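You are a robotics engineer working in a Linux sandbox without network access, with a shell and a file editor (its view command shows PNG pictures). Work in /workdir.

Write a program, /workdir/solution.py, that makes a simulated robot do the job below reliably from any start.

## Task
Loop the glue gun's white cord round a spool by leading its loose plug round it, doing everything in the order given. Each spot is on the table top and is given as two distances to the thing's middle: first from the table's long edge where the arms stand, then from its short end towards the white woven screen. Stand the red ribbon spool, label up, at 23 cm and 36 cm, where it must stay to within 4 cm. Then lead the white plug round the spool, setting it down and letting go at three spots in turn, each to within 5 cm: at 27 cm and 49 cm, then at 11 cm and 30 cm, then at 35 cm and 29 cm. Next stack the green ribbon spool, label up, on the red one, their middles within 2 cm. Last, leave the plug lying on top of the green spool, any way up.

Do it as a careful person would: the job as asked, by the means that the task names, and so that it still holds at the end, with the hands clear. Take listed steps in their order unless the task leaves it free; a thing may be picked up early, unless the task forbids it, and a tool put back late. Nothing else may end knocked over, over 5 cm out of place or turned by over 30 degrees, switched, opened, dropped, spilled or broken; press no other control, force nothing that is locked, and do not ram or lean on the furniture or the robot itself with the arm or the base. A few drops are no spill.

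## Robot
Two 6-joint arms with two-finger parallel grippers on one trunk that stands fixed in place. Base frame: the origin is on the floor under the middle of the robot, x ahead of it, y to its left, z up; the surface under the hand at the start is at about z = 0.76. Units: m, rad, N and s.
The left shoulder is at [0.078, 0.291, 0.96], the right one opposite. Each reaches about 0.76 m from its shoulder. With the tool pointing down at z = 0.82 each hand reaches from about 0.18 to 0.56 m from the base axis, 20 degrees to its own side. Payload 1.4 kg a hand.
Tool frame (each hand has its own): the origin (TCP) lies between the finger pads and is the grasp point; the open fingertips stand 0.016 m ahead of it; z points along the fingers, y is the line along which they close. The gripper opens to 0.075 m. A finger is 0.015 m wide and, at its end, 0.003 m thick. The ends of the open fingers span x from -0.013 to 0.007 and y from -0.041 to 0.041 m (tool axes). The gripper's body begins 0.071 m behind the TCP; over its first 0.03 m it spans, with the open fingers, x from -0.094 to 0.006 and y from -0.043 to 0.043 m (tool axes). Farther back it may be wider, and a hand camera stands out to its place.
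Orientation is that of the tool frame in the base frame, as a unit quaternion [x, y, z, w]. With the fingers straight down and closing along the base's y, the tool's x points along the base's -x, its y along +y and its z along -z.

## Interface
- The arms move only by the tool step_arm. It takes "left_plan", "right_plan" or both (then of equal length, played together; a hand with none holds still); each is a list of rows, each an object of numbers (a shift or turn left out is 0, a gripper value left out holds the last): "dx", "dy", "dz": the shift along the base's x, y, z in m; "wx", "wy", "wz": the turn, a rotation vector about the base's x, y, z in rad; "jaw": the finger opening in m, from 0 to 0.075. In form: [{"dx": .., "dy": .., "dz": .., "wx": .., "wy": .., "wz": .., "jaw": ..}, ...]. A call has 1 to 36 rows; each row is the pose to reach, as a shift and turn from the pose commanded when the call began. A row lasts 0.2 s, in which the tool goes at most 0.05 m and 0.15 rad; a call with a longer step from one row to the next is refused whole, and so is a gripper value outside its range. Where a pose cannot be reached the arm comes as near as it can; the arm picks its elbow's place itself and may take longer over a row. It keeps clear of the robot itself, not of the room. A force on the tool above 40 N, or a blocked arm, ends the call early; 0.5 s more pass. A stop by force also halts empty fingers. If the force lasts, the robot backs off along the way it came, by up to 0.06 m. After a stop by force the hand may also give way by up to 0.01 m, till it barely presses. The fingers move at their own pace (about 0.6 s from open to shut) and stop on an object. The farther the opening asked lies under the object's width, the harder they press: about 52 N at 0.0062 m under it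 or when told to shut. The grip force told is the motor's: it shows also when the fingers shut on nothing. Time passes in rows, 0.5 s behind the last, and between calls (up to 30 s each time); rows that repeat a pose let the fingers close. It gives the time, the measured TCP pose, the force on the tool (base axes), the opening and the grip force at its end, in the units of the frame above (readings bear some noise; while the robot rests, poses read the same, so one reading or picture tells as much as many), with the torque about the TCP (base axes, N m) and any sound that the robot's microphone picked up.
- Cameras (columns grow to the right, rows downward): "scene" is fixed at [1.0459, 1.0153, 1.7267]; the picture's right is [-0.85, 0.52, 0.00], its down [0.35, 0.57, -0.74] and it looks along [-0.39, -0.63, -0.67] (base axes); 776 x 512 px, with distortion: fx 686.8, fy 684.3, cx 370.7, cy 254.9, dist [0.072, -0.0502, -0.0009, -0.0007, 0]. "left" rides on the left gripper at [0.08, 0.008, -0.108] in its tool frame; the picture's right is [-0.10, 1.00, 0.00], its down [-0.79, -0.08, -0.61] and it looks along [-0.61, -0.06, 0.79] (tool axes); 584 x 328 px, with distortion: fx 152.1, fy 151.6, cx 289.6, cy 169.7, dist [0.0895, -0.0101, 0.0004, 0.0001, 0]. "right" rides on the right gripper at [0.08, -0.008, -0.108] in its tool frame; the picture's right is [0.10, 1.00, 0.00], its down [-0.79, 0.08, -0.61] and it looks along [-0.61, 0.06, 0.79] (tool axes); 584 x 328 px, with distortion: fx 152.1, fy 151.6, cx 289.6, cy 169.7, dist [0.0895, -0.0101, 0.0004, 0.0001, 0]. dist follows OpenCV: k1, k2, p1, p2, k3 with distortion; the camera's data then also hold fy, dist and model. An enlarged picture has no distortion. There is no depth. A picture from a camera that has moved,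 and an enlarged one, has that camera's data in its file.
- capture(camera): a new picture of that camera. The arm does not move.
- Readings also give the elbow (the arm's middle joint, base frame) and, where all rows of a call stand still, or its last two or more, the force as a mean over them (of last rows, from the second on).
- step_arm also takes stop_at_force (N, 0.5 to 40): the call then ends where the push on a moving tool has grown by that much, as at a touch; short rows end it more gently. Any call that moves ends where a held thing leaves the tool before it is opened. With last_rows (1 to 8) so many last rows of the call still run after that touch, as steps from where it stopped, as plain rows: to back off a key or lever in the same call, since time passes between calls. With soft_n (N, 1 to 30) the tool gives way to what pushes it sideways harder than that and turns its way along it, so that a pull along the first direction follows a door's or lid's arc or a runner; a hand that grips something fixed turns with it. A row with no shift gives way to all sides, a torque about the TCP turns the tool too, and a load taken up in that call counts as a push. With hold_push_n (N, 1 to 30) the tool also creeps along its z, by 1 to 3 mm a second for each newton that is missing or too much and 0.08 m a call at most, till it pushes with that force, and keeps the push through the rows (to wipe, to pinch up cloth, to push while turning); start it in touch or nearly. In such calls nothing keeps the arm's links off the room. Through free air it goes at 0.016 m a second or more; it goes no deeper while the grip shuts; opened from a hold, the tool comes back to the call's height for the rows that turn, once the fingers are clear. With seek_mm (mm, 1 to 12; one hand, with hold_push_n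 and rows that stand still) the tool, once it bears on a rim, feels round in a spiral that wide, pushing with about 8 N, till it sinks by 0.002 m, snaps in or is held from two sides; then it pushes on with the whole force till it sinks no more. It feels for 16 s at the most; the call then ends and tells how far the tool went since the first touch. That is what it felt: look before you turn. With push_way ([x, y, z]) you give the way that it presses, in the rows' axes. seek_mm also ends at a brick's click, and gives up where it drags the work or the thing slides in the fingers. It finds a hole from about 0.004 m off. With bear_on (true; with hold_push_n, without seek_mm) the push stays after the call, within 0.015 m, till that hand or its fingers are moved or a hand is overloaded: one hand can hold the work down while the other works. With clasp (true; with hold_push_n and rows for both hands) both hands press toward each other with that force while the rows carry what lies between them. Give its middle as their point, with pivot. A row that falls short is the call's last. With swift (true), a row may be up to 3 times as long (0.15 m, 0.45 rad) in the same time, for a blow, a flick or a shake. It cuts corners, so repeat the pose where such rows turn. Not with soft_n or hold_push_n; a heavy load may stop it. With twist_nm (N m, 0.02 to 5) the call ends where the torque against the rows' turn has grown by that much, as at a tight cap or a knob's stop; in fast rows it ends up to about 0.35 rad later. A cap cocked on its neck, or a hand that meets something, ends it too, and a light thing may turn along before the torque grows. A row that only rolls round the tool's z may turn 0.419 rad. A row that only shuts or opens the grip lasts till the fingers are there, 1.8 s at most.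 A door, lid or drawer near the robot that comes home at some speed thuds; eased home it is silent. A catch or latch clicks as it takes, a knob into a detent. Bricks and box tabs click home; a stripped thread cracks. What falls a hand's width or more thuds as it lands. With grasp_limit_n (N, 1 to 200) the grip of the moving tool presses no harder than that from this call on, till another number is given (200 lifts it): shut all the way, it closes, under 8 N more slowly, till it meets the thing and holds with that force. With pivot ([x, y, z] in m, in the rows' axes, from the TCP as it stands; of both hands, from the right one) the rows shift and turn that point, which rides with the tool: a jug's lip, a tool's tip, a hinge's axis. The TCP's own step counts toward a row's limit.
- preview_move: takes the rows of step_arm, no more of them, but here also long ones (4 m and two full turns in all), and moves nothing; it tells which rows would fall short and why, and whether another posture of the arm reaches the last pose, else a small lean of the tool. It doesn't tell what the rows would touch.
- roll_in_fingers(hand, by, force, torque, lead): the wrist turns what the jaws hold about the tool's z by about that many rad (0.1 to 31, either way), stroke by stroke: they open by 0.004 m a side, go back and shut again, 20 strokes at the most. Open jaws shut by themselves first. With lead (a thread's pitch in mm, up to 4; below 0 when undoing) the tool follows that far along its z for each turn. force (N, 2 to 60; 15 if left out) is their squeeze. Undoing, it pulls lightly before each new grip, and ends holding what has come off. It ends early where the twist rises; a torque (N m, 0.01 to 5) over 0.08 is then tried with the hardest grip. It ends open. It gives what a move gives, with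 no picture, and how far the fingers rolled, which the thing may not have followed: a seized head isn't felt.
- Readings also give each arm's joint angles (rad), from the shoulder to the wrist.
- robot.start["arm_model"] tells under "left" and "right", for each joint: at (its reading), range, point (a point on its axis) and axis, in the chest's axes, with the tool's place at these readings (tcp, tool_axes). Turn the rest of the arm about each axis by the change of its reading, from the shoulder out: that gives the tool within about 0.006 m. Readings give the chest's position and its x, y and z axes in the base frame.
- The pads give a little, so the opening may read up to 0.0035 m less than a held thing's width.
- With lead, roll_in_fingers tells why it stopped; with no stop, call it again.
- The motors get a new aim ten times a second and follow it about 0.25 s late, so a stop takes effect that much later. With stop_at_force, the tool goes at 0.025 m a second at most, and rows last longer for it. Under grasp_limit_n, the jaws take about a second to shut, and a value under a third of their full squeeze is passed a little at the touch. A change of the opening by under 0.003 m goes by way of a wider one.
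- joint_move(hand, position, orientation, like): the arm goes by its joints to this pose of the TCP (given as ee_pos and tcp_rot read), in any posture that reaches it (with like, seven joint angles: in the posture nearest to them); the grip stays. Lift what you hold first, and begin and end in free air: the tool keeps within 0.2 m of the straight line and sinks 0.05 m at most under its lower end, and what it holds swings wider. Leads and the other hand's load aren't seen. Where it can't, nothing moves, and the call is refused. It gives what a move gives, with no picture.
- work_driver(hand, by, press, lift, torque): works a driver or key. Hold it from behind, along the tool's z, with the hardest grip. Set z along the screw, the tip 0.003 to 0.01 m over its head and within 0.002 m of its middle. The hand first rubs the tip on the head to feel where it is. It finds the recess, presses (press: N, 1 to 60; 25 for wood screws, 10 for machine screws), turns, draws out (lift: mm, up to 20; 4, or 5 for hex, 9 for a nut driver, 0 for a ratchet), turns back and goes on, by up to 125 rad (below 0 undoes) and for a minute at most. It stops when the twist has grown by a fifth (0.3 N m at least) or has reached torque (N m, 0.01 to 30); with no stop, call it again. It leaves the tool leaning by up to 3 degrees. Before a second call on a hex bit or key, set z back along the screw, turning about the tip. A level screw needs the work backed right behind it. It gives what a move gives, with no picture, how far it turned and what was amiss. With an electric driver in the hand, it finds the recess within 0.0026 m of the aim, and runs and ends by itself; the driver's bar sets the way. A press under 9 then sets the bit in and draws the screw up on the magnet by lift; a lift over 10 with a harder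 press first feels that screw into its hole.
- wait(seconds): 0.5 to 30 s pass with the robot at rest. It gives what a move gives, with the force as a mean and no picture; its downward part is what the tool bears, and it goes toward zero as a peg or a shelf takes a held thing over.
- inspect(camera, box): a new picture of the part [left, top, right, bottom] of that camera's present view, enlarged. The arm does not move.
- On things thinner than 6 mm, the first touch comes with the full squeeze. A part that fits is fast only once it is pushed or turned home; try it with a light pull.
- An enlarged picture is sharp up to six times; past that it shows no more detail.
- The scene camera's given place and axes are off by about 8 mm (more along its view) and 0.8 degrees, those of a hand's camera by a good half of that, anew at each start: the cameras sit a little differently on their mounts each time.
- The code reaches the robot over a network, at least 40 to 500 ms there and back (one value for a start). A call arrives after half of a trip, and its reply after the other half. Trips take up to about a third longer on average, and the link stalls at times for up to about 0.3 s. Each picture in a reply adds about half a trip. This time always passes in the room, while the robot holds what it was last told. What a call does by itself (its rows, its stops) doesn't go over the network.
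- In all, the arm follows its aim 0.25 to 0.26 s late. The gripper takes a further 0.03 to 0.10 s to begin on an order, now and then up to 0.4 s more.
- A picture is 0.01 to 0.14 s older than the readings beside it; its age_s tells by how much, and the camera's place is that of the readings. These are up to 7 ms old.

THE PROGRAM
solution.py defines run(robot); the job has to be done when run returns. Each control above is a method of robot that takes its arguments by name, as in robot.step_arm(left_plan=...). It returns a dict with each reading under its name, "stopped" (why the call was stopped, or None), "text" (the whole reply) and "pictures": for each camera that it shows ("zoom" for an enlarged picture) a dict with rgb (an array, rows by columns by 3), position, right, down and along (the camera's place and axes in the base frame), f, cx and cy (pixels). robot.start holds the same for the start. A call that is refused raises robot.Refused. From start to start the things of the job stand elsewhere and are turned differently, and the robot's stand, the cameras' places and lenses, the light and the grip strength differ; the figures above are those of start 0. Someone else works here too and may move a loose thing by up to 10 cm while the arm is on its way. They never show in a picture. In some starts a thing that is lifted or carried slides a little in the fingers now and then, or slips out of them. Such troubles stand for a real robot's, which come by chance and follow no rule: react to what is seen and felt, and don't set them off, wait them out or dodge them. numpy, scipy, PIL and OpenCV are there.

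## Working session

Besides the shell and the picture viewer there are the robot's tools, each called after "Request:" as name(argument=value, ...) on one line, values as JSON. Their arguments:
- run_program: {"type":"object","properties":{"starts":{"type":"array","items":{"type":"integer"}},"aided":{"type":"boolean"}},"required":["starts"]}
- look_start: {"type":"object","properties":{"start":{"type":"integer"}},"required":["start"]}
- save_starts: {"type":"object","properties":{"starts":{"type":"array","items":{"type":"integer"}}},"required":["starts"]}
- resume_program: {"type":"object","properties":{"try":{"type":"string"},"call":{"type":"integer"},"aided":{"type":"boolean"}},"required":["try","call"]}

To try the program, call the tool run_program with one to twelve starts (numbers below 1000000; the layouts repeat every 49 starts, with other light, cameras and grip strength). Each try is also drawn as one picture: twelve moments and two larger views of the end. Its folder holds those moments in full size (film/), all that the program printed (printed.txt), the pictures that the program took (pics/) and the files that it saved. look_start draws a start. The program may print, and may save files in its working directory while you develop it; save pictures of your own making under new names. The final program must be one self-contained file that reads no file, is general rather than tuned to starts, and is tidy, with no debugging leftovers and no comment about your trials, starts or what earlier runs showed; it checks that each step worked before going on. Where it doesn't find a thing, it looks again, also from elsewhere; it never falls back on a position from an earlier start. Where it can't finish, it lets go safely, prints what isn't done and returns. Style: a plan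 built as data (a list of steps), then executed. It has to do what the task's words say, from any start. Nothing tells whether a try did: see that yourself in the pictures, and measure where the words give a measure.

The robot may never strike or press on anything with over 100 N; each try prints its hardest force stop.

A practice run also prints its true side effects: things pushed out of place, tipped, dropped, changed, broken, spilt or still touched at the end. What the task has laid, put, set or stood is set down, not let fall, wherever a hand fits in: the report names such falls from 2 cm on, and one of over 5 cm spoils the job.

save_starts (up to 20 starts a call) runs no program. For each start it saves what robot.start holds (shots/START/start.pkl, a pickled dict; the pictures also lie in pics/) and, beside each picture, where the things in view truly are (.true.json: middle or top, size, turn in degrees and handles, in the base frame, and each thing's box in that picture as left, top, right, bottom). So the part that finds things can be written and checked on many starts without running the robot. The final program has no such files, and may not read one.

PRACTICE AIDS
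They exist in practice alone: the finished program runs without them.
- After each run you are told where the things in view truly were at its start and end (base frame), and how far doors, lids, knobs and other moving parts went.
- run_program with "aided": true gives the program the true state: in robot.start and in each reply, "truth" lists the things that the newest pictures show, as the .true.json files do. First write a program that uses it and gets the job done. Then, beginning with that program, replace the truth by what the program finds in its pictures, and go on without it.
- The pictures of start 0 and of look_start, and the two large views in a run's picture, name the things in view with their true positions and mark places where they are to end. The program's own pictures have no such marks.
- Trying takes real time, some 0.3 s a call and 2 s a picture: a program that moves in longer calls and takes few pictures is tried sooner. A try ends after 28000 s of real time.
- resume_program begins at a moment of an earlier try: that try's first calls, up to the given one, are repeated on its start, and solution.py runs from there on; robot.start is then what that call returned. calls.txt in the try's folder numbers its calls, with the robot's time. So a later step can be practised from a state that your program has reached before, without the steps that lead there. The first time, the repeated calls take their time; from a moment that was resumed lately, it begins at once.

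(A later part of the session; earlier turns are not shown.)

```bash
cd /workdir && cat src/e_job.py
```

```text
# ---------------------------------------------------------------- the job

SPOOL_GRIP, SPOOL_FORCE = 0.011, 20  # how far under its top a spool is gripped, and how hard
PLUG_GRIP, PLUG_FORCE, PLUG_WIDTHS = np.array([-0.003, 0.0, 0.0]), 30, (0.018, 0.06)
STACK_Z = TABLE_Z + 2 * SPOOL_HEIGHT
Carry = namedtuple("Carry", "cost hand grasp rots")


class Unfinished(Exception):
    """A step could not be done."""


def clearance(pos, rot, obstacles):
    """Least distance from the open hand to the table and to upright cylinders, less a margin that grows behind the fingers."""
    outline = hand_outline(OPEN)
    points, behind = pos[..., None, :] + outline @ np.swapaxes(rot, -1, -2), np.maximum(-outline[:, 2], 0)
    least = points[..., 2] - TABLE_Z - 0.1 * behind
    for top, radius in obstacles:
        margin = 0.006 + np.minimum(0.3 * behind, 0.02)
        least = np.minimum(least, outside(gap(points, top) - radius, points[..., 2] - top[2]) - margin)
    return least.min(-1)


def strain(hand, pos, rot, obstacles):
    """How awkward these poses are for a hand: 0 if easy, 10 or more if it can't take them."""
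    spare = hand.reach.spare(pos, rot)
    cost = np.where(spare > 0.004, 20 * np.maximum(0.03 - spare, 0), 10.0)
    cost += 100 * np.maximum(0.002 - clearance(pos, rot, obstacles), 0)
    return cost + 100 * np.maximum(0.015 - hand.reach.room(pos, rot), 0)


def back_off(rot):
    """The way out from a grip: back along the fingers and a little upwards."""
    return 0.02 * UP - 0.035 * rot[..., 2]


class Workplace:
    """The two hands, the table's measures and what is known of the things on it."""

    def __init__(self, robot):
        self.link = Link(robot)
        self.hands = [Hand(self.link, name) for name in ("left", "right")]
        self.corner = self.table_axes = None
        self.spools, self.plug, self.failed_grasps = {}, None, []

    def mistrust(self, hand, rot):
        """A cost for orientations like those in which this hand has lately failed to grip."""
        return sum(0.7 * ((rot * old).sum((-1, -2)) > 2.8) for user, old in self.failed_grasps if user is hand)

    def spot(self, from_edge, from_end, height=0.0):
        return self.corner + np.array([from_edge, from_end]) @ self.table_axes + height * UP

    def obstacles(self, but=None):
        found = [(top, SPOOL_RADIUS) for colour, top in self.spools.items() if colour != but]
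        if self.plug and but != "plug":
            found.append((self.plug.centre + 0.015 * UP, 0.025))
        return found

    def nearer_hand(self, point):
        return min(self.hands, key=lambda hand: gap(hand.reach.base, point))

    def park(self, hand):
        place = at_height(hand.reach.base * [1, 1.5, 1] + [0.16, 0, 0], 1.0)
        if np.linalg.norm(hand.aim[0] - place) > 0.05:
            hand.travel(place, hand.reach.facing(place, 0.2), OPEN)

    def take_turn(self, hand):
        for other in self.hands:
            if other is not hand:
                self.park(other)

    def clear_hands(self):
        """Set down and let go of whatever is still held, and take both hands out of the way."""
        for hand in self.hands:
            if PLUG_WIDTHS[0] < hand.opening() < OPEN - 0.003:
                hand.touch_down(TABLE_Z + 0.026, 0.012)
                hand.set_jaw(OPEN)
            self.park(hand)

    def overlook(self, hand, point, side=0.0):
        """Bring a hand to where its camera looks steeply down on a point that lies so far to its side."""
        pitch, roll, ahead = grid(np.arange(-0.2, 1.1, 0.1), np.arange(-1.2, 1.21, 0.3), (0.02, 0.035))
        rots = tool_rotation(heading(point - hand.reach.base), pitch, 0.0, roll)
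        pos = point - np.einsum("nij,jn->ni", rots, np.broadcast_arrays(ahead, side, 0.096))
        pos[:, 2] = np.maximum(pos[:, 2], max([TABLE_Z] + [top[2] for top, _ in self.obstacles()]) + 0.05)
        steepness = unit(pos + rots @ hand.mount[0] - point)[:, 2]
        best = np.argmin(strain(hand, pos, rots, []) - 5 * steepness + 0.4 * abs(roll) + 2 * np.maximum(-pitch, 0))
        self.take_turn(hand)
        hand.travel(pos[best], rots[best], OPEN)

    def measure_edge(self, hand, inward, places):
        """Find an edge from above, looking along it, then measure it with the fingers close over it."""
        along = np.cross(UP, inward) * (1 if inward[1] else -1)
        rot = tool_rotation(heading(along), 0.0, 0.0, 0.0)
        for place in places:
            hand.travel(place, rot, OPEN)
            hand.look(hand.pose()[0], 0.05)
            rough = table_edge(hand.look(), inward, place + 0.1 * along, 0.25)
            if rough is None:
                continue
            over = place - rough[1] * ((place - rough[0]) @ rough[1] - 0.04)
            hand.travel(at_height(over, TABLE_Z + 0.06), rot)
            hand.look(hand.pose()[0], 0.05)
            edge = table_edge(hand.look(), inward, over + 0.03 * along, 0.14)
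            if edge is not None:
                return over - edge[1] * ((over - edge[0]) @ edge[1]), edge[1]
        raise Unfinished("the table's edges were not found")

    def measure_table(self):
        hand = self.hands[0]
        self.take_turn(hand)
        places = np.array([[0.4, 0.4, 0.95], [0.34, 0.52, 0.98], [0.45, 0.3, 0.98]])
        on_end, from_end = self.measure_edge(hand, -np.eye(3)[1], places)
        places = on_end * [0, 1, 0] + np.array([[0.28, -0.33, 0.95], [0.34, -0.25, 1.0], [0.24, -0.4, 1.0]])
        on_edge, inward = self.measure_edge(hand, np.eye(3)[0], places)
        inward = unit(inward + np.cross(UP, from_end))
        self.table_axes = np.array([inward, np.cross(inward, UP)])
        self.corner = at_height(on_edge + self.table_axes[1] * ((on_end - on_edge) @ self.table_axes[1]), TABLE_Z)
        note("corner", self.corner, np.degrees(heading(inward)))


class SpoolWork(Workplace):
    """Finding and moving the spools."""

    def search_views(self):
        """Pictures of the whole work place: the fixed camera's first, then the hands' from several places."""
        yield View(self.link.robot.capture(camera="scene")["pictures"]["scene"])
        for spot in ((0.2, 0.6), (0.22, 0.3), (0.34, 0.5), (0.3, 0.15), (0.12, 0.45), (0.3, 0.75)):
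            place = self.spot(*spot, 0.19)
            hand = self.nearer_hand(place)
            self.take_turn(hand)
            hand.travel(place, hand.reach.facing(place, 0.15), OPEN)
            yield hand.look()

    def search_spool(self, colour):
        """Look for a spool from one place after another, and make sure of it from close by."""
        for view in self.search_views():
            rough = spot_spool(view, colour, self.spot(0.27, 0.45, SPOOL_HEIGHT), (0.3, 0.45))
            if rough is not None:
                hand = self.nearer_hand(rough)
                self.overlook(hand, rough)
                self.spools[colour] = rough
                if self.see_spool(hand, colour, wide=True) is not None:
                    return
        raise Unfinished(f"the {colour} spool was not found")

    def see_spool(self, hand, colour, wide=False):
        """Measure a spool with the hand camera where it stands now: the middle of its top, or None if it is lost."""
        last = self.spools.pop(colour)
        for attempt in range(wide, 2):
            guess = spot_spool(hand.look(), colour, last, 0.16) if attempt else last
            for _ in range(2):
                top = None if guess is None else measure_spool(hand.look(guess, 0.06), colour, guess)
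                note_spool(self, hand, colour, top)
                if top is not None and gap(top, guess) < 0.025:
                    self.spools[colour] = top
                    return top
                guess = top
        return None

    def study_spool(self, hand, colour):
        """Take a hand over a spool and measure it; search for it if it is not there."""
        for _ in range(3):
            if colour not in self.spools:
                self.search_spool(colour)
            self.overlook(hand, self.spools[colour])
            if self.see_spool(hand, colour) is not None:
                return self.spools[colour]
        raise Unfinished(f"the {colour} spool could not be measured")

    def match_hands(self, colour):
        """Let both hands measure one spool, and take it that the truth lies between their measures."""
        for _ in range(3):
            tops = np.array([self.study_spool(hand, colour) for hand in self.hands[::-1]])
            if gap(*tops) < 0.05:
                self.spools[colour] = tops.mean(0)
                for hand, top in zip(self.hands[::-1], tops):
                    hand.correct((top - tops.mean(0)) * FLAT)
                note("bias", *[hand.bias for hand in self.hands])
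                return
        raise Unfinished("the two hands' measures do not agree")

    def plan_spool(self, colour, goal):
        """The hand and its orientations for taking the spool and for standing its top at goal, or None."""
        best = (5.0, None)
        lean, toward = np.meshgrid(np.arange(0, 0.9, 0.04), np.arange(-1.2, 1.21, 0.15), indexing="ij")
        for hand in self.hands:
            ends = []
            for top in (self.spools[colour], goal):
                rot = tool_rotation(heading(top - hand.reach.base) + toward, lean, 0.0, 0.0)
                pos = top - SPOOL_GRIP * UP + np.zeros_like(rot[..., 0])
                others = [other for other in self.obstacles(colour) if gap(other[0], top) > 0.03]
                cost = 0.4 * abs(toward) + np.maximum(*(strain(hand, pos + z * UP, rot, others) for z in (0.0, 0.05)))
                cost += 10 * (hand.reach.spare(pos + 0.04 * UP, rot) < 0.012) + self.mistrust(hand, rot)
                ends.append((cost.min(1), rot[np.arange(len(rot)), cost.argmin(1)]))
            total = ends[0][0] + ends[1][0] + lean[:, 0] + gap(self.spools[colour], hand.reach.base)
            if total.min() < best[0]:
                best = (total.min(), (hand, ends[0][1][total.argmin()], ends[1][1][total.argmin()]))
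        return best[1]

    def hover_over(self, hand, colour, rot):
        """Measure a spool from just above with the hand so turned; True if it is about where it was thought."""
        thought = self.spools[colour]
        self.take_turn(hand)
        hand.travel(thought + 0.05 * UP, rot, OPEN)
        top = self.see_spool(hand, colour)
        return top is not None and gap(top, thought) < 0.04

    def take_spool(self, hand, colour, rot):
        """Try to grip a spool, and keep in mind how that went; True if the hand holds it."""
        held = self.hover_over(hand, colour, rot) and self.grip_spool(hand, colour, rot)
        self.failed_grasps = [] if held else self.failed_grasps + [(hand, rot)]
        return held

    def grip_spool(self, hand, colour, rot):
        """Centre the open fingers over the spool, lower them round it and shut them; True if they hold it."""
        planned = top = self.spools[colour]
        if hand.reach.spare(top + np.outer([-SPOOL_GRIP, 0.03], UP), np.array([rot, rot])).min() < 0.01:
            return False
        for _ in range(5):
            hover = top + 0.028 * UP
            if np.linalg.norm(hover - hand.pose()[0]) > 0.012:
                hand.follow([(hover, rot)], 0.015)
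            hand.settle(hover, rot, (0.004, 0.0008, 0.005))
            top = self.see_spool(hand, colour)
            if top is None or gap(top, planned) > 0.03:
                return False
            off = (top - hand.pose()[0]) * FLAT @ rot
            if abs(off[1]) < 0.0013 and abs(off[0]) < 0.005:
                break
        if abs(off[1]) > 0.0025 or abs(off[0]) > 0.008:
            return False
        grip = top - SPOOL_GRIP * UP
        hand.shift((grip - hand.pose()[0]) * UP, 0.008)
        for _ in range(3):
            short = (grip - hand.pose()[0])[2]
            if short > -0.003 or hand.aim[0][2] < grip[2] - 0.018:
                break
            hand.shift(short * UP)
        note("  at", hand.pose()[0] - grip, off)
        if hand.pose()[0][2] < grip[2] + 0.008:
            if hand.set_jaw(0.0, SPOOL_FORCE) and hand.opening() > 2 * SPOOL_RADIUS - 0.006:
                note("  opening", hand.opening())
                return True
            note("  opening BAD", hand.opening())
            hand.set_jaw(OPEN)
        hand.follow([(top + 0.05 * UP, rot)], 0.015)
        return False

    def carry_spool(self, hand, colour, goal, put, base=None):
        """Carry the gripped spool no higher than need be and stand it with its top at goal.

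        A spool that it is to stand on is looked at on the way; if that has moved, this one is stood beside it.
        """
        start, (pos, rot) = self.spools[colour], hand.pose()
        held = rot.T @ (start - pos)
        passed = [top[2] for top, radius in self.obstacles(colour) if gap_to_way(top, start, goal) < radius + 0.055]
        lift = max(start[2], goal[2], *np.add(passed, SPOOL_HEIGHT)) + 0.02 - start[2] + pos[2]
        hand.follow([(at_height(pos, lift), hand.aim[1])], 0.015)
        if base and gap(start, goal) > 0.12:
            beside = goal + 0.1 * put[:, 1] * np.sign((start - goal) @ put[:, 1]) - 0.04 * put[:, 0]
            if hand.follow([(at_height(beside, lift), put)], 0.02):
                top = self.see_spool(hand, base)
                if top is None or gap(top, goal) > 0.03:
                    goal = start
        end = goal - put @ held
        if hand.opening() > SPOOL_RADIUS:
            hand.follow([(at_height(end, lift), put)], 0.02)
        if hand.opening() > SPOOL_RADIUS:
            hand.settle(at_height(end, lift), put, (0.003, 0.003, 0.01))
            hand.touch_down(end[2], 0.009)
        hand.set_jaw(OPEN)
        pos, rot = hand.pose()
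        self.spools[colour] = at_height(pos + rot @ held, goal[2])
        hand.follow([(hand.aim[0] + 0.075 * UP, hand.aim[1])], 0.012)
        return self.see_spool(hand, colour)

    def stand_spool(self, colour, spot, tolerance):
        """Move a spool until it is seen to stand at a spot; from one hand to the other if neither reaches both ends."""
        goal = self.spot(*spot, SPOOL_HEIGHT)
        for _ in range(8):
            if colour not in self.spools:
                self.search_spool(colour)
            if gap(self.spools[colour], goal) < tolerance and abs(self.spools[colour] - goal)[2] < SPOOL_HEIGHT / 2:
                return
            relays = [self.spot(a, b, SPOOL_HEIGHT) for a in (0.2, 0.12) for b in (0.36, 0.26, 0.46)]
            free = [relay for relay in relays if all(gap(relay, top) > 0.09 for top, _ in self.obstacles())]
            plans = ((target, self.plan_spool(colour, target)) for target in [goal] + free)
            target, plan = next((pair for pair in plans if pair[1]), (None, None))
            if plan is None:
                raise Unfinished(f"the {colour} spool is out of reach")
            hand, take, put = plan
            note("PLAN", colour, hand.name, np.degrees(np.arccos(np.clip(-take[2, 2], -1, 1))))
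< truncated lines 294-362 >
...0)
        self.overlook(hand, middle, side)
        second = hand.look(middle, 0.045 + 0.02 * len(found))
        agreed = [agreed_plug([first, second], [plugs, find_plug(second, plugs[0].centre, 0.03, level)], level)
                  for level, plugs in found]
        note_plugs(self, "PLUG", second, agreed)
        agreed = [plug for plug in agreed if plug and not any(
            gap(plug.centre, top) < SPOOL_RADIUS and plug.centre[2] < top[2] - 0.02 for top in self.spools.values())]
        if agreed:
            self.plug, self.plug_seen_by = max(agreed, key=lambda plug: plug.score), hand
        return bool(agreed)

    def search_plug(self, hand=None):
        """Look for the plug where it was last, then over the table outwards from there."""
        last = self.plug.centre if self.plug else self.spot(0.4, 0.48, 0.025)
        if self.plug and self.locate_plug(hand or self.nearer_hand(last), last, 0.05):
            return
        spots = [self.spot(a, b, 0.025) for a, b in zip(*grid(np.arange(0.06, 0.55, 0.12), np.arange(0.06, 0.85, 0.12)))]
        tops = [top + 0.025 * UP for top in self.spools.values()]
        for spot in sorted([at_height(last, TABLE_Z + 0.025)] + spots + tops, key=lambda spot: gap(spot, last)):
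            if self.locate_plug(self.nearer_hand(spot), spot, 0.08):
                return
        raise Unfinished("the plug was not found")

    def find_things(self):
        self.search_spool("green")
        self.search_spool("red")
        self.search_plug()
        self.plug_start, self.plug_seen_by = self.plug.centre, None

    def plug_grip(self):
        """The point at which to grip the plug as it lies, and the level direction in which the fingers close."""
        _, centre, rot = self.plug
        side = unit(np.cross(UP, rot[:, 1]) if abs(rot[2, 1]) < 0.7 else max(rot.T[::2], key=lambda a: -abs(a[2])) * FLAT)
        middle = centre + side * (plug_extent(rot, side) - plug_extent(rot, -side)) / 2
        return middle + UP * np.clip(0.028 - plug_extent(rot, -UP), 0.0, 0.012), side

    def plug_way(self, places):
        """The grip's places for carrying the plug: up from where it lies, then a little above each of these."""
        grip = self.plug_grip()[0]
        first = at_height(grip, max(places[0][2], self.plug_level()))
        return np.array([first, *places]) + (grip[2] - self.plug_level() + 0.018) * UP

    def plan_carry(self, hand, places, turns):
        """The best grasp and orientations for carrying the plug over these places, turning it as told."""
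        (grip, side), way, obstacles = self.plug_grip(), self.plug_way(places), self.obstacles("plug")
        flip, lean = grid([0, np.pi], np.arange(-1.2, 1.21, 0.1))
        square = tool_rotation(heading(side) + np.pi / 2 + flip, 0, 0, 0)
        square = Rotation.from_rotvec(np.outer(lean, side)).as_matrix() @ square
        twist, tip = grid(np.arange(-0.5, 0.51, 0.1), np.arange(-0.8, 0.81, 0.1))
        skews = Rotation.from_rotvec(np.outer(twist, UP) + np.outer(tip, np.cross(side, UP)))
        grasps = skews.as_matrix()[None] @ square[:, None]
        pos = grip - grasps @ PLUG_GRIP + max(TABLE_Z - self.plug_level(), 0.0) * UP
        take = np.maximum(*(strain(hand, pos + part * back_off(grasps), grasps, obstacles) for part in (0.0, 0.8)))
        take += skews.magnitude() + 2 * np.maximum(skews.magnitude() - 0.3, 0) + self.mistrust(hand, grasps)

        extra = np.arange(-2.4, 2.41, 0.15)
        angles = np.r_[0.0, turns] + np.outer(extra, np.linspace(0, 1, len(way) + 1)[1:])
        rots = turn_z(angles)[None] @ square[:, None, None]
        strains = strain(hand, way - rots @ PLUG_GRIP, rots, obstacles)
        put = strains[..., -1] + 0.1 * np.minimum(strains[..., :-1], 3).sum(-1) + 0.8 * extra ** 2
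        rolls = hand.reach.wrist_angles(way - rots @ PLUG_GRIP, rots)[..., 3]
        put += np.where((abs(np.diff(rolls)) < 2.5).all(-1), 0.0, np.inf)
        jump = abs(hand.reach.wrist_angles(pos, grasps)[..., 3, None] - rolls[:, None, :, 0]) > 2.5
        total = np.where(jump, np.inf, take[:, :, None] + put[:, None] + 0.4 * abs(lean)[:, None, None])
        i, j, k = np.unravel_index(total.argmin(), total.shape)
        note("  plan", hand.name, total.min(), np.degrees([lean[i], twist[j], tip[j], extra[k]]).round())
        return Carry(total.min(), hand, grasps[i, j], rots[i, k])

    def choose_carry(self, places, turns):
        """The easiest carry by either hand, planned on that hand's own measure of the plug."""
        if self.plug_seen_by is None:
            self.search_plug()
        carries = [self.plan_carry(hand, places, turns) for hand in self.hands]
        for carry in sorted(carries, key=lambda carry: carry.cost + 0.2 * (carry.hand is not self.plug_seen_by)):
            if carry.hand is not self.plug_seen_by:
                self.search_plug(carry.hand)
                carry = self.plan_carry(carry.hand, places, turns)
            if carry.cost < 10:
                return carry
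        raise Unfinished("the plug is out of reach")

    def follow_plug(self, hand, within, doubt):
        """Renew the plug's place from where the hand stands now; True if it shows there, lying as before."""
        view = hand.look(self.plug.centre, within + 0.035)
        plug = track_plug(view, self.plug, within, self.plug_level())
        note_plug(self, "TRACK", view, plug)
        if plug.score < PLUG_FAINT / 2 or angle_between(plug.rot, self.plug.rot) > min(0.15 + 3 * plug.score, 0.6):
            return False
        self.plug = self.plug._replace(centre=view.nearest(plug.centre, self.plug.centre, np.array(doubt), 0.007))
        return True

    def grip_plug(self, hand, rot):
        """Bring the fingers round the plug's body, feel for the table beside it and shut them; True if they hold it."""
        def hover(distance):
            grip = self.plug_grip()[0] - rot @ PLUG_GRIP
            return at_height(grip, max(grip[2], level - tips + 0.001)) + distance * back_off(rot)

        planned, level, self.plug_seen_by = self.plug.centre, self.plug_level(), None
        tips = (hand_outline(OPEN) @ rot.T)[:, 2].min()
        self.take_turn(hand)
        hand.travel(hover(1.5), rot, OPEN)
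        seen = self.follow_plug(hand, 0.04, (0.011, 0.011, 0.013))
        if not (seen or self.plug_missed) or gap(self.plug.centre, planned) > 0.035:
            self.plug_missed = not seen
            return False
        self.plug_missed = False
        hand.follow([(hover(0.8), rot)], spare=0.003)
        hand.settle(hover(0.8), rot, (0.005, 0.004, 0.006), 3)
        if level < TABLE_Z + 0.015:
            level = np.clip((TABLE_Z + self.plug_level()) / 2, TABLE_Z - 0.01, TABLE_Z + 0.01)
            hand.shift(at_height(hover(0.0), level + 0.018 - tips) - hand.pose()[0])
            level = min(hand.touch_down(level + 0.005 - tips, 0.012, 0.014) + tips, TABLE_Z + 0.024)
        self.plug = self.plug._replace(centre=self.plug.centre + (level - 0.002 - self.plug_level()) * UP)
        self.follow_plug(hand, 0.025, (0.008, 0.008, 0.004))
        hand.shift(hover(0.0) - hand.pose()[0])
        hand.settle(hover(0.0), rot, (0.003, 0.004, 0.003), 3)
        shut = hand.set_jaw(0.0, PLUG_FORCE)
        note("  opening", hand.opening(), hand.pose()[0] - hover(0.0), "level", level - TABLE_Z)
        if shut and PLUG_WIDTHS[0] < hand.opening() < PLUG_WIDTHS[1]:
            note_inhand(self, hand, "grip")
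            return True
        self.failed_grasps.append((hand, rot))
        self.let_go(hand)
        return False

    def let_go(self, hand):
        """Open the fingers slowly, so that the plug settles between them, and draw them back."""
        if hand.opening() > PLUG_WIDTHS[0]:
            hand.send([{"jaw": opening} for opening in np.repeat(np.arange(hand.opening() + 0.004, OPEN, 0.004), 2).tolist() + [OPEN]])
        hand.set_jaw(OPEN)
        hand.follow([(hand.aim[0] + 1.7 * back_off(hand.aim[1]), hand.aim[1])])

    def pass_over(self, hand, pose):
        """Take the hand that holds the plug to a pose, rising on the way as far as it must to miss the spools."""
        (pos, rot), rises = hand.way([pose], 0.02), np.arange(0, 0.1, 0.005)
        free = clearance(pos + rises[:, None, None] * UP, rot, self.obstacles("plug")) > 0.002
        hand.follow(list(zip(pos + np.outer(ndimage.maximum_filter1d(rises[free.argmax(0)], 3), UP), rot)), 0.025)

    def carry_plug(self, carry, places):
        """Carry the plug over these places and set it down at the last; returns how many of them it got to."""
        hand, reached = carry.hand, -1
        if not self.grip_plug(hand, carry.grasp):
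            return 0
        way = self.plug_way(places)
        hand.shift((0.02 + 3 * hand.play()) * UP)
        for pose in zip(way - carry.rots @ PLUG_GRIP + np.outer(np.arange(len(way)) == 0, 3 * hand.play() * UP), carry.rots):
            self.pass_over(hand, pose)
            note_way(self, hand, reached + 1, pose)
            if hand.opening() < PLUG_WIDTHS[0]:
                self.plug = self.plug._replace(centre=at_height(hand.pose()[0], TABLE_Z + 0.025))
                break
            reached += 1
        else:
            self.failed_grasps = []
            hand.settle(*pose, (0.004, 0.004, 0.01), 2)
            note_inhand(self, hand, "over")
            hand.touch_down(pose[0][2] - 0.018, 0.01)
            self.plug = self.plug._replace(centre=at_height(hand.pose()[0], places[-1][2] + 0.025))
        note_held(self, hand)
        self.let_go(hand)
        return max(reached, 0)

    def lead_plug(self, spot, route):
        """Lead the plug along a route (spots, heights and turns in degrees) until it is seen lying at the spot."""
        goal = self.spot(*spot)
        places, turns = [self.spot(*row[:3]) for row in route], np.radians([row[3] for row in route])
        for attempt in range(12):
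            carry = self.choose_carry(places, turns)
            done = self.carry_plug(carry, places)
            self.search_plug(carry.hand)
            miss = (goal - self.plug.centre) * FLAT
            note("  miss", miss)
            if done < len(places):
                places, turns = places[done:], turns[done:] - np.r_[0, turns][done]
            elif gap(miss, 0.0) < min(0.025 + 0.004 * attempt, 0.04) and self.plug_level() < TABLE_Z + 0.02:
                if self.easy_heading is None:
                    self.easy_heading = heading(self.plug.rot[:, 1]) - 0.35
                return
            else:
                lift = (0.06 if gap_to_way(self.spools["red"], self.plug.centre, goal) < 0.07 else 0.0) * UP
                places, turns = [goal + 0.03 * unit(miss) + lift, goal + 0.012 * unit(miss)], np.zeros(2)
        raise Unfinished("the plug would not stay at its spot")

    def plug_on_top(self, within):
        top = self.spools["green"]
        return gap(self.plug.centre, top) < within and self.plug.centre[2] > top[2] - 0.012

    def plug_stays(self, hand):
        """True if the plug is seen on the green spool or, where it can't be made out, hides much of its label."""
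        found = self.locate_plug(hand, self.plug.centre, 0.04)
        top = self.see_spool(hand, "green")
        if top is None:
            top = self.study_spool(hand, "green")
        note("  on top?", self.plug.centre - top, self.plug_level(), found, label_hidden(hand.look(top, 0.06), "green", top))
        return self.plug_on_top(0.03) if found else label_hidden(hand.look(top, 0.06), "green", top) > 0.25

    def lay_plug(self, spot, aside, rest):
        """Lay the plug on the stack, after drawing slack into the cord, until it is seen to stay there."""
        for attempt in range(6):
            if self.plug_seen_by is None:
                self.search_plug()
            top = self.spools["green"]
            pull = unit((self.plug_start - top) * FLAT)
            turn = np.clip(wrap(self.easy_heading - heading(self.plug.rot[:, 1])), -0.8, 0.8) if attempt == 0 else 0.0
            sway = pull + (self.plug.rot[2, 2] > 0.7) * unit(turn_z(turn) @ self.plug.rot[:, 1] * FLAT)
            route = np.array([(self.plug.centre - top) * FLAT + 0.07 * UP, 0.1 * UP - 0.08 * pull, 0.01 * UP - 0.007 * sway, -0.007 * sway])
            carry = self.choose_carry(top + route, [0.0, turn, turn, turn])
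            if self.plug_on_top(0.06) or self.hover_over(carry.hand, "green", carry.rots[-1]):
                self.carry_plug(carry, self.spools["green"] + route)
            self.study_spool(carry.hand, "green")
            offset = self.stack_offset(carry.hand)
            if offset is None or gap(offset, 0.0) > 0.017 or gap(self.spools["red"], self.spot(*spot)) > 0.036:
                self.search_plug()
                if "green" in self.spools and gap(self.plug.centre, self.spools["green"]) < 0.07:
                    self.lead_plug(rest, [(*rest, 0.1, 0), (*rest, 0.0, 0)])
                self.stack_spools(spot, aside)
            elif self.plug_stays(carry.hand):
                return
        raise Unfinished("the plug would not stay on the green spool")


# Spots: from the table's long edge and from its short end. Routes add the plug's height and its turn in degrees.
RED_SPOT, HANDOVER_SPOT, ASIDE_SPOT = (0.23, 0.36), (0.16, 0.4), (0.24, 0.08)
PLUG_SPOTS = [(0.27, 0.49), (0.11, 0.30), (0.35, 0.29)]
PLAN = [
    ("measure the table", Job.measure_table, {}),
    ("find the spools and the plug", Job.find_things, {}),
    ("stand the green spool between the hands", Job.stand_spool, dict(colour="green", spot=HANDOVER_SPOT, tolerance=0.04)),
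    ("match the hands' measures", Job.match_hands, dict(colour="green")),
    ("stand the green spool out of the cord's way", Job.stand_spool, dict(colour="green", spot=ASIDE_SPOT, tolerance=0.04)),
    ("stand the red spool at its spot", Job.stand_spool, dict(colour="red", spot=RED_SPOT, tolerance=0.012)),
    ("lead the plug to the first spot", Job.lead_plug, dict(spot=PLUG_SPOTS[0], route=[
        (0.31, 0.5, 0.01, 0), (0.2, 0.51, 0.01, -5), (0.26, 0.5, 0.0, -15)])),
    ("lead the plug to the second spot", Job.lead_plug, dict(spot=PLUG_SPOTS[1], route=[
        (0.13, 0.45, 0.16, -10), (0.06, 0.28, 0.14, -25), (0.105, 0.3, 0.0, -25)])),
    ("lead the plug to the third spot", Job.lead_plug, dict(spot=PLUG_SPOTS[2], route=[
        (0.11, 0.28, 0.18, 0), (0.23, 0.21, 0.16, -5), (0.37, 0.27, 0.1, -10), (0.36, 0.285, 0.0, -10)])),
    ("stack the green spool on the red one", Job.stack_spools, dict(spot=RED_SPOT, aside=ASIDE_SPOT)),
    ("lay the plug on the green spool", Job.lay_plug, dict(spot=RED_SPOT, aside=ASIDE_SPOT, rest=PLUG_SPOTS[2])),
]


def run(robot):
    job = Job(robot)
    for done, (_, step, details) in enumerate(PLAN):
        try:
            step(job, **details)
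        except (Unfinished, robot.Refused) as trouble:
            print(f"Stopped: {trouble}. Not done: {'; '.join(name for name, _, _ in PLAN[done:])}.")
            break
    job.clear_hands()
```

View /workdir/runs/030_start205/film.png

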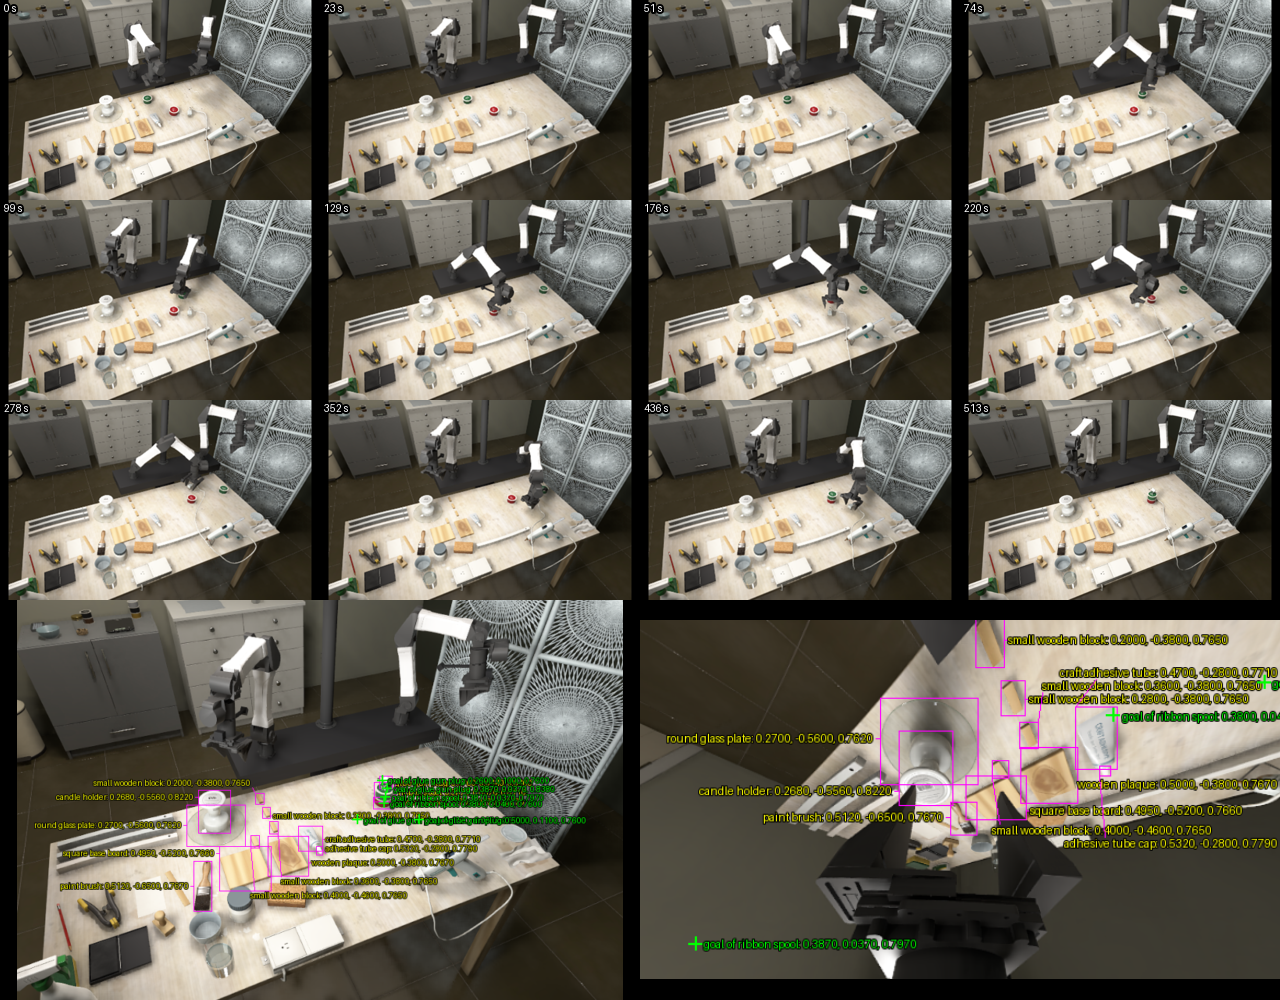

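```bash
cd /workdir && cat runs/031_start1/log.txt | tail -60; cat dev/stages.py
```

```text
   TEXT left hand   the arm can: row 12 (row 12: the arm would meet the other arm; short by 0.008 m and 0.035 rad)
   FIND 0.82 [-12.7   5.8   2.5] 77/4/-2 el66 | [-13.    6.3   2. ] 76.0 3 i 38 call 198
   TEXT left hand  as the arm can: row 2 (row 2: the arm would meet the other arm; short by 0.037 m and 0.017 rad)
     heights 163.0 -5.0 -5.0 miss 0.0002 [0.8189 0.8114]
   PLUG none i 39
   FIND 0.78 [-12.4   6.3   2.6] 78/1/-6 el61 | [-13.    6.3   2. ] 76.0 3 i 40 call 202
   TEXT left hand  r as the arm can: row 3 (row 3: the arm would meet the other arm; short by 0.037 m and 0.0 rad)
     heights -48.0 -5.0 -4.0 miss 0.0002 [0.7795 0.8085]
   PLUG 0.47 [-12.6   6.3   3. ] 77/1/-3 el66 | [-13.    6.3   2. ] 76.0 3 i 41 call 204
  plan left 0.6508 [-11.  -6.  -0. -26.]
   TRACK 0.77 [-12.2   6.4   2.4] 78/1/-4 el76 | [-13.    6.3   2. ] 76.0 3 i 42 call 207
   TEXT left hand  as the arm can: row 4 (row 4: the arm would meet the other arm; short by 0.012 m and 0.035 rad)
   TEXT left hand  as the arm can: row 1 (row 1: the arm would meet the other arm; short by 0.007 m and 0.035 rad)
   TEXT left hand  as the arm can: row 1 (row 1: the arm would meet the other arm; short by 0.004 m and 0.035 rad)
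   TEXT left hand  as the arm can: row 1 (row 1: the arm would meet the other arm; short by 0.004 m and 0.035 rad)
  down 0.0415 -0.0268 r 0.3327 [41.5 18.8  0.   0. ]
   TRACK 0.67 [-12.4   6.7   2.4] 78/-2/-5 el68 | [-13.    6.3   2. ] 76.0 3 i 43 call 214
   TEXT left hand  as the arm can: row 3 (row 3: the arm would meet the other arm; short by 0.011 m and 0.017 rad)
  opening 0.0 [0.0215 0.0374 0.0302] level 0.024
   FIND 0.66 [-12.1   6.    2.4] 78/2/-1 el56 | [-13.    6.3   2. ] 76.0 3 i 44 call 221
   TEXT left hand  r as the arm can: row 4 (row 4: the arm would meet the other arm; short by 0.019 m and 0.0 rad)
     heights -25.0 -4.0 -3.0 miss 0.002 [0.6672 0.7917]
   PLUG 0.63 [-12.3   6.2   3. ] 78/3/-2 el68 | [-13.    6.3   2. ] 76.0 3 i 45 call 223
  plan left 1.0217 [-34. -17.  11.  -0.]
   TEXT left hand  s the arm can: row 14 (row 14: the arm would meet the other arm; short by 0.001 m and 0.07 rad)
   TRACK -0.14 [-9.9  9.5  3.2] 79/-36/24 el69 | [-13.    6.3   2. ] 76.0 3 i 46 call 225
   FIND 0.54 [-12.2   5.8   2. ] 79/1/-0 el51 | [-13.    6.3   2. ] 76.0 3 i 47 call 228
   TEXT left hand  r as the arm can: row 4 (row 4: the arm would meet the other arm; short by 0.003 m and 0.0 rad)
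     heights -21.0 -10.0 -3.0 miss 0.002 [0.5361 0.8258]
   PLUG 0.62 [-12.2   6.3   3. ] 78/3/-1 el68 | [-13.    6.3   2. ] 76.0 3 i 48 call 230
  plan left 1.0217 [-34. -17.  11.  -0.]
   TEXT left hand   the arm can: row 15 (row 15: the arm would meet the other arm; short by 0.002 m and 0.122 rad)
   TRACK -0.25 [-11.8   8.2   2.4] 70/-16/-0 el75 | [-13.    6.3   2. ] 76.0 3 i 49 call 232
   TEXT left hand  as the arm can: row 1 (row 1: the arm would meet the other arm; short by 0.013 m and 0.017 rad)
   TEXT left hand  ar as the arm can: row 1 (row 1: the arm would meet the other arm; short by 0.01 m and 0.0 rad)
   TEXT left hand  r as the arm can: row 1 (row 1: the arm would meet the other arm; short by 0.008 m and 0.0 rad)
   TEXT left hand  r as the arm can: row 1 (row 1: the arm would meet the other arm; short by 0.004 m and 0.0 rad)
   TEXT left hand  r as the arm can: row 1 (row 1: the arm would meet the other arm; short by 0.004 m and 0.0 rad)
  down 0.1587 -0.0657 r 0.3389 [158.7  57.7   0.    0. ]
   TRACK -0.38 [-11.4   9.5   4.8] 102/-38/32 el75 | [-13.    6.3   2. ] 76.0 3 i 50 call 239
   TEXT left hand  r as the arm can: row 8 (row 8: the arm would meet the other arm; short by 0.011 m and 0.0 rad)
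  opening 0.0 [0.0392 0.0497 0.1386] level 0.024
   TEXT left hand  m can: row 7 (row 7: joint 4 at its end (1 is at the shoulder); short by 0.009 m and 0.017 rad)
   TEXT left hand  rm can: row 9 (row 9: joint 4 at its end (1 is at the shoulder); short by 0.007 m and 0.07 rad)
   FIND 0.89 [-11.9   5.6   1.3] 77/1/10 el76 | [-13.    6.3   2. ] 76.0 3 i 51 call 245
   TEXT left hand   as the arm can: row 4 (row 4: the arm would meet the other arm; short by 0.01 m and 0.087 rad)
     heights -26.0 -18.0 -8.0 miss 0.0032 [0.8943 0.8326]
   PLUG 0.76 [-12.1   5.9   3. ] 77/6/5 el75 | [-13.    6.3   2. ] 76.0 3 i 52 call 247
  plan left 1.3509 [-11.  -6.  -0. -26.]
   TRACK 0.09 [-11.6   6.5   2.3] 77/18/-15 el85 | [-13.    6.3   2. ] 76.0 3 i 53 call 250
   TEXT left hand   the arm can: row 12 (row 12: the arm would meet the other arm; short by 0.008 m and 0.017 rad)
   TEXT left hand  r as the arm can: row 1 (row 1: the arm would meet the other arm; short by 0.006 m and 0.0 rad)
   TEXT left hand  r as the arm can: row 1 (row 1: the arm would meet the other arm; short by 0.004 m and 0.0 rad)
   TEXT left hand  r as the arm can: row 1 (row 1: the arm would meet the other arm; short by 0.004 m and 0.0 rad)
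  down 0.0513 -0.0959 r 0.3527 [51.3 87.9  0.   0. ]
   TRACK 0.57 [-12.3   6.2   2.7] 78/4/-9 el75 | [-13.    6.3   2. ] 76.0 3 i 54 call 257
   TEXT left hand  as the arm can: row 4 (row 4: the arm would meet the other arm; short by 0.009 m and 0.017 rad)
  opening 0.0 [0.0257 0.0351 0.0926] level 0.024
UNFINISHED grip
end plug [-13.    6.3   2. ] 76.0 3 [4.3 7.1 1.7] [ 1.1 26.7  1.7] call 262 t 486.8 gun [(array([39.1, -0.9]), 74.0)]
import sys; sys.path.insert(0,'/workdir/dev')
from sheet import *
import glob
for f in ('a_head','b_view'): exec(open(f'/workdir/src/{f}.py').read())
ims=[];L=[]; tags=sys.argv[1].split(',')
for r in sum([sorted(glob.glob('/workdir/runs/'+a.replace('_','_start'))) for a in sys.argv[2:]],[]):
  D=data(r); l=open(r+'/log.txt').readline(); o=np.array(l[l.index('[')+1:l.index(']')].split(),float)
  for t in tags:
    d=[d for d in D if d['cam']=='scene' and d['tag']==t]
    if not d: ims.append(np.zeros((10,10,3))); L.append(''); continue
    d=d[-1]; v=View(d['pic']); im=v.rgb
    if not d['zoom']:
        c=v.project(o+[0.08,-0.08,0.02]).astype(int); im=np.pad(v.rgb,((200,200),(200,200),(0,0)))[c[1]+200-100:c[1]+200+100,c[0]+200-150:c[0]+200+150]
    ims.append(im); L.append(r.split('/')[-1].replace('start','')+' '+t)
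n=len(tags) if len(tags)>2 else 6 if len(ims)>8 else 4
n=n if n<7 else (n+1)//2
sheet(ims,w=min(400,1900//n),cols=n,labels=L,aspect=0.66)
```

```bash
cd /workdir/dev && python3 stages.py s2.3,s2,s3.4,s3.h,s3,free 031_0 031_45 031_10
```

```text
(no output)
```

View /workdir/dev/a.png

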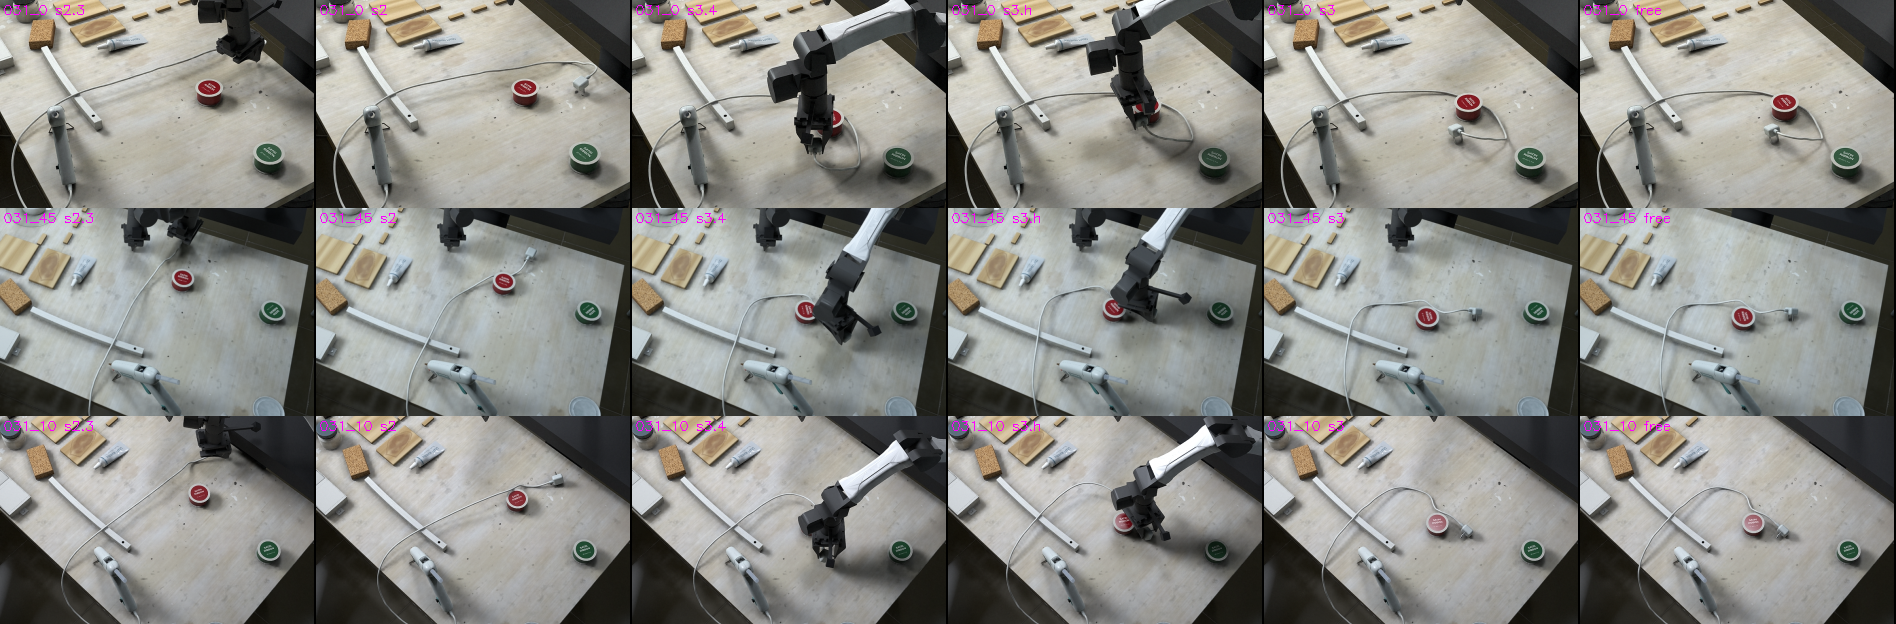

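```bash
cd /workdir && for s in 0 45 10; do echo == $s; sed -n '/STEP script/,/^s2 /p' runs/031_start$s/log.txt | cut -c1-200; done
```

```text
== 0
STEP script 144
   FIND 0.90 [  2.5 -14.4   1.4] -103/11/14 el66 | [  3.1 -13.    2. ] -104.0 2 i 33 call 149
     heights 16.0 -17.0 -9.0 miss 0.0012 [0.9241 0.7177]
   PLUG 0.81 [  3.2 -13.2   3.1] -104/7/12 el60 | [  3.1 -13.    2. ] -104.0 2 i 34 call 152
  plan left 0.1707 [-6. -0.  6. -0.]
   TRACK 0.85 [  3.6 -11.9   2.2] -105/3/10 el65 | [  3.1 -13.    2. ] -104.0 2 i 35 call 155
  down 0.0005 -0.0203 r 0.5369 [11.4  7.2  2.9  4.1  2.9  0.2  0.3  0.5]
   TRACK 0.66 [  3.  -12.1   2.8] -104/3/9 el55 | [  3.1 -13.    2. ] -104.0 2 i 36 call 166
  opening 0.0295 [-0.0014 -0.0009  0.0008] level 0.0027
   INHAND grip [ 0.3 -0.5  1.1] -105.0 1 0.0295 i 37
   WAY 0 l [  2.9 -12.6   5.1] off [ 0.   0.1 -0.3] 1 0.0295
   WAY 1 l [ -7.8 -13.9   3.4] off [-0.3 -0.3  0.7] 1 0.0295
   WAY 2 l [-17.  -10.1   3.6] off [-0.3 -0.   0.5] 1 0.0295
   WAY 3 l [-17.7  -4.3   3.8] off [-0.1  0.3  0.3] 1 0.0295
   TEXT right hand s the arm can: row 12 (row 12: the arm would meet the other arm; short by 0.028 m and 0.07 rad)
   TEXT right hand as the arm can: row 5 (row 5: the arm would meet the other arm; short by 0.011 m and 0.035 rad)
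   TEXT right hand  as the arm can: row 1 (row 1: the arm would meet the other arm; short by 0.01 m and 0.035 rad)
   TEXT right hand r as the arm can: row 1 (row 1: the arm would meet the other arm; short by 0.007 m and 0.0 rad)
   TEXT right hand r as the arm can: row 1 (row 1: the arm would meet the other arm; short by 0.004 m and 0.0 rad)
   TEXT right hand r as the arm can: row 1 (row 1: the arm would meet the other arm; short by 0.004 m and 0.0 rad)
  down 0.1093 -0.0281 r 0.4245 [109.1  19.9  -0.2   0. ]
  pinned [ -5.8 -16.6  17.3]
s2.3 plug [-17.2  -5.    3.2] -169.0 4 [0.5 0.2 1.7] [ 1.5 26.2  1.7] call 185 t 311.4 gun []
   WAY 4 l [-17.8   6.8   3.9] off [0.  0.2 0.2] 0 0.0295
   WAY 5 l [-13.8   6.9   4.1] off [-0.  0. -0.] 1 0.0293
  down -0.0038 -0.0106 r 0.2825 [10.4  0.8  3.4  2.8  3.7  3.4  0.4  0.5]
s2.h plug [-13.2   5.7   2. ] -174.0 1 [0.5 0.2 1.7] [ 1.5 26.2  1.7] call 196 t 322.9 gun []
s2 plug [-12.9   5.9   2. ] -172.0 9 [0.5 0.2 1.7] [ 1.5 26.2  1.7] call 203 t 335.3 gun []
== 45
STEP script 155
   FIND 0.73 [  3.7 -13.4   2. ] 55/-14/2 el69 | [  3.7 -13.8   2. ] 58.0 11 i 31 call 160
     heights 1.0 -10.0 -4.0 miss 0.0014 [0.7326 0.7906]
   PLUG 0.76 [  3.8 -13.    3. ] 56/-10/4 el66 | [  3.7 -13.8   2. ] 58.0 11 i 32 call 163
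  plan left 0.1153 [ 0. -0. -6. -0.]
   TRACK 0.73 [  3.8 -12.8   2.1] 56/-4/-1 el66 | [  3.7 -13.8   2. ] 58.0 11 i 33 call 166
  down -0.0007 -0.018 r 0.505 [11.7  6.4  2.2  4.7  3.5  1.6  0.2  0.2]
   TRACK 0.38 [  3.9 -12.8   2.7] 58/0/11 el50 | [  3.7 -13.8   2. ] 58.0 11 i 34 call 178
  opening 0.0296 [-0.0018  0.0012 -0.0014] level 0.0006
   INHAND grip [ 0.6 -0.5  0.6] 56.0 11 0.0296 i 35
   WAY 0 l [  3.9 -13.2   5.2] off [-0.2  0.1 -0.6] 1 0.0296
   WAY 1 l [ -8.1 -14.1   3.4] off [-0.1 -0.1  0.6] 1 0.0296
   WAY 2 l [-17.3  -9.9   3.8] off [ 0.  -0.1  0.2] 1 0.0296
   WAY 3 l [-17.8  -4.    3.7] off [0.  0.1 0.3] 1 0.0296
   TEXT right hand  the arm can: row 12 (row 12: the arm would meet the other arm; short by 0.004 m and 0.017 rad)
  down -0.0206 -0.006 r 0.3948 [15.4  6.   4.9  4.2  3.   3.3  4.6  5.3  2.9  4.1  3.7]
  pinned [ -5.9 -19.    0.9]
s2.3 plug [-17.7  -4.8   3.1] -8.0 12 [ 0.6 -0.8  1.7] [ 1.4 27.4  1.7] call 203 t 352.3 gun []
   WAY 4 l [-17.6   7.    3.8] off [-0.2  0.2  0.1] 1 0.0296
   WAY 5 l [-14.    7.2   4. ] off [ 0.2 -0.1 -0. ] 1 0.0296
  down -0.0055 -0.0087 r 0.2529 [10.3  0.5  3.5  3.9  3.3  3.8  1.   0.3]
s2.h plug [-13.5   6.4   2.1] -14.0 11 [1.1 0.9 1.7] [ 1.4 27.4  1.7] call 214 t 364.0 gun []
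s2 plug [-13.5   6.1   2.1] -8.0 9 [1.1 1.  1.7] [ 1.4 27.4  1.7] call 221 t 376.9 gun []
== 10
STEP script 193
   FIND 0.60 [  2.5 -11.9   1.3] 23/-16/-53 el69 | [  3.3 -12.8   1.8] 47.0 66 i 38 call 198
     heights 5.0 -11.0 -7.0 miss 0.0079 [0.5953 0.6966]
   PLUG 0.65 [  3.1 -11.8   2.4] 23/-15/-57 el64 | [  3.3 -12.8   1.8] 47.0 66 i 39 call 201
  plan left 0.705 [  6.   6. -11.   9.]
   TRACK 0.73 [  3.8 -11.8   1.8] 24/-13/-61 el67 | [  3.3 -12.8   1.8] 47.0 66 i 40 call 204
  down -0.0017 -0.0185 r 0.5217 [10.4  6.6  4.   6.4  1.3  0.2  0.1  0.1]
   TRACK 0.48 [  4.  -12.    1.9] 23/-13/-61 el55 | [  3.3 -12.8   1.8] 47.0 66 i 41 call 215
  opening 0.0465 [ 0.0003  0.0005 -0.0029] level 0.0014
   INHAND grip [0.3 0.2 0.7] 48.0 66 0.0465 i 42
   WAY 0 l [  1.7 -11.    3.4] off [ 2.2 -1.9  1. ] 2 0.0465
   WAY 1 l [ -8.2 -13.8   3. ] off [-0.1 -0.3  0.8] 1 0.0465
   WAY 2 l [-17.3  -9.9   3.3] off [0.  0.  0.5] 1 0.0465
   WAY 3 l [-17.9  -4.1   3.7] off [0.1 0.3 0.1] 1 0.0465
   TEXT right hand as the arm can: row 9 (row 9: the arm would meet the other arm; short by 0.031 m and 0.087 rad)
   TEXT right hand as the arm can: row 4 (row 4: the arm would meet the other arm; short by 0.005 m and 0.017 rad)
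   TEXT right hand  as the arm can: row 1 (row 1: the arm would meet the other arm; short by 0.01 m and 0.035 rad)
   TEXT right hand r as the arm can: row 1 (row 1: the arm would meet the other arm; short by 0.006 m and 0.0 rad)
   TEXT right hand r as the arm can: row 1 (row 1: the arm would meet the other arm; short by 0.005 m and 0.0 rad)
   TEXT right hand r as the arm can: row 1 (row 1: the arm would meet the other arm; short by 0.003 m and 0.0 rad)
  down 0.1305 -0.0278 r 0.3334 [130.3  19.6  -0.1  -0.1]
  pinned [ -5.4 -18.5  18.3]
s2.3 plug [-18.2  -4.4   2.8] -22.0 53 [ 0.6 -0.2  1.7] [ 1.2 27.9  1.7] call 232 t 451.1 gun []
   TEXT left hand  the arm can: row 3 (row 3: the arm would meet the robot's body; short by 0.003 m and 0.017 rad)
   WAY 4 l [-17.8   1.2   3.6] off [0.1 6.1 0.2] 10 0.0465
   WAY 5 l [-13.9   7.    3.7] off [0.1 0.2 0.1] 0 0.0465
  down -0.0013 -0.0087 r 0.2591 [ 8.8 -1.2  0.9  1.9  4.9  2.2  0.2]
s2.h plug [-13.8   6.4   2. ] -26.0 53 [ 0.7 -0.1  1.7] [ 1.2 27.9  1.7] call 242 t 464.4 gun []
s2 plug [-13.9   5.9   1.8] -5.0 66 [1.7 1.5 1.7] [ 1.2 27.9  1.7] call 249 t 478.7 gun []
```

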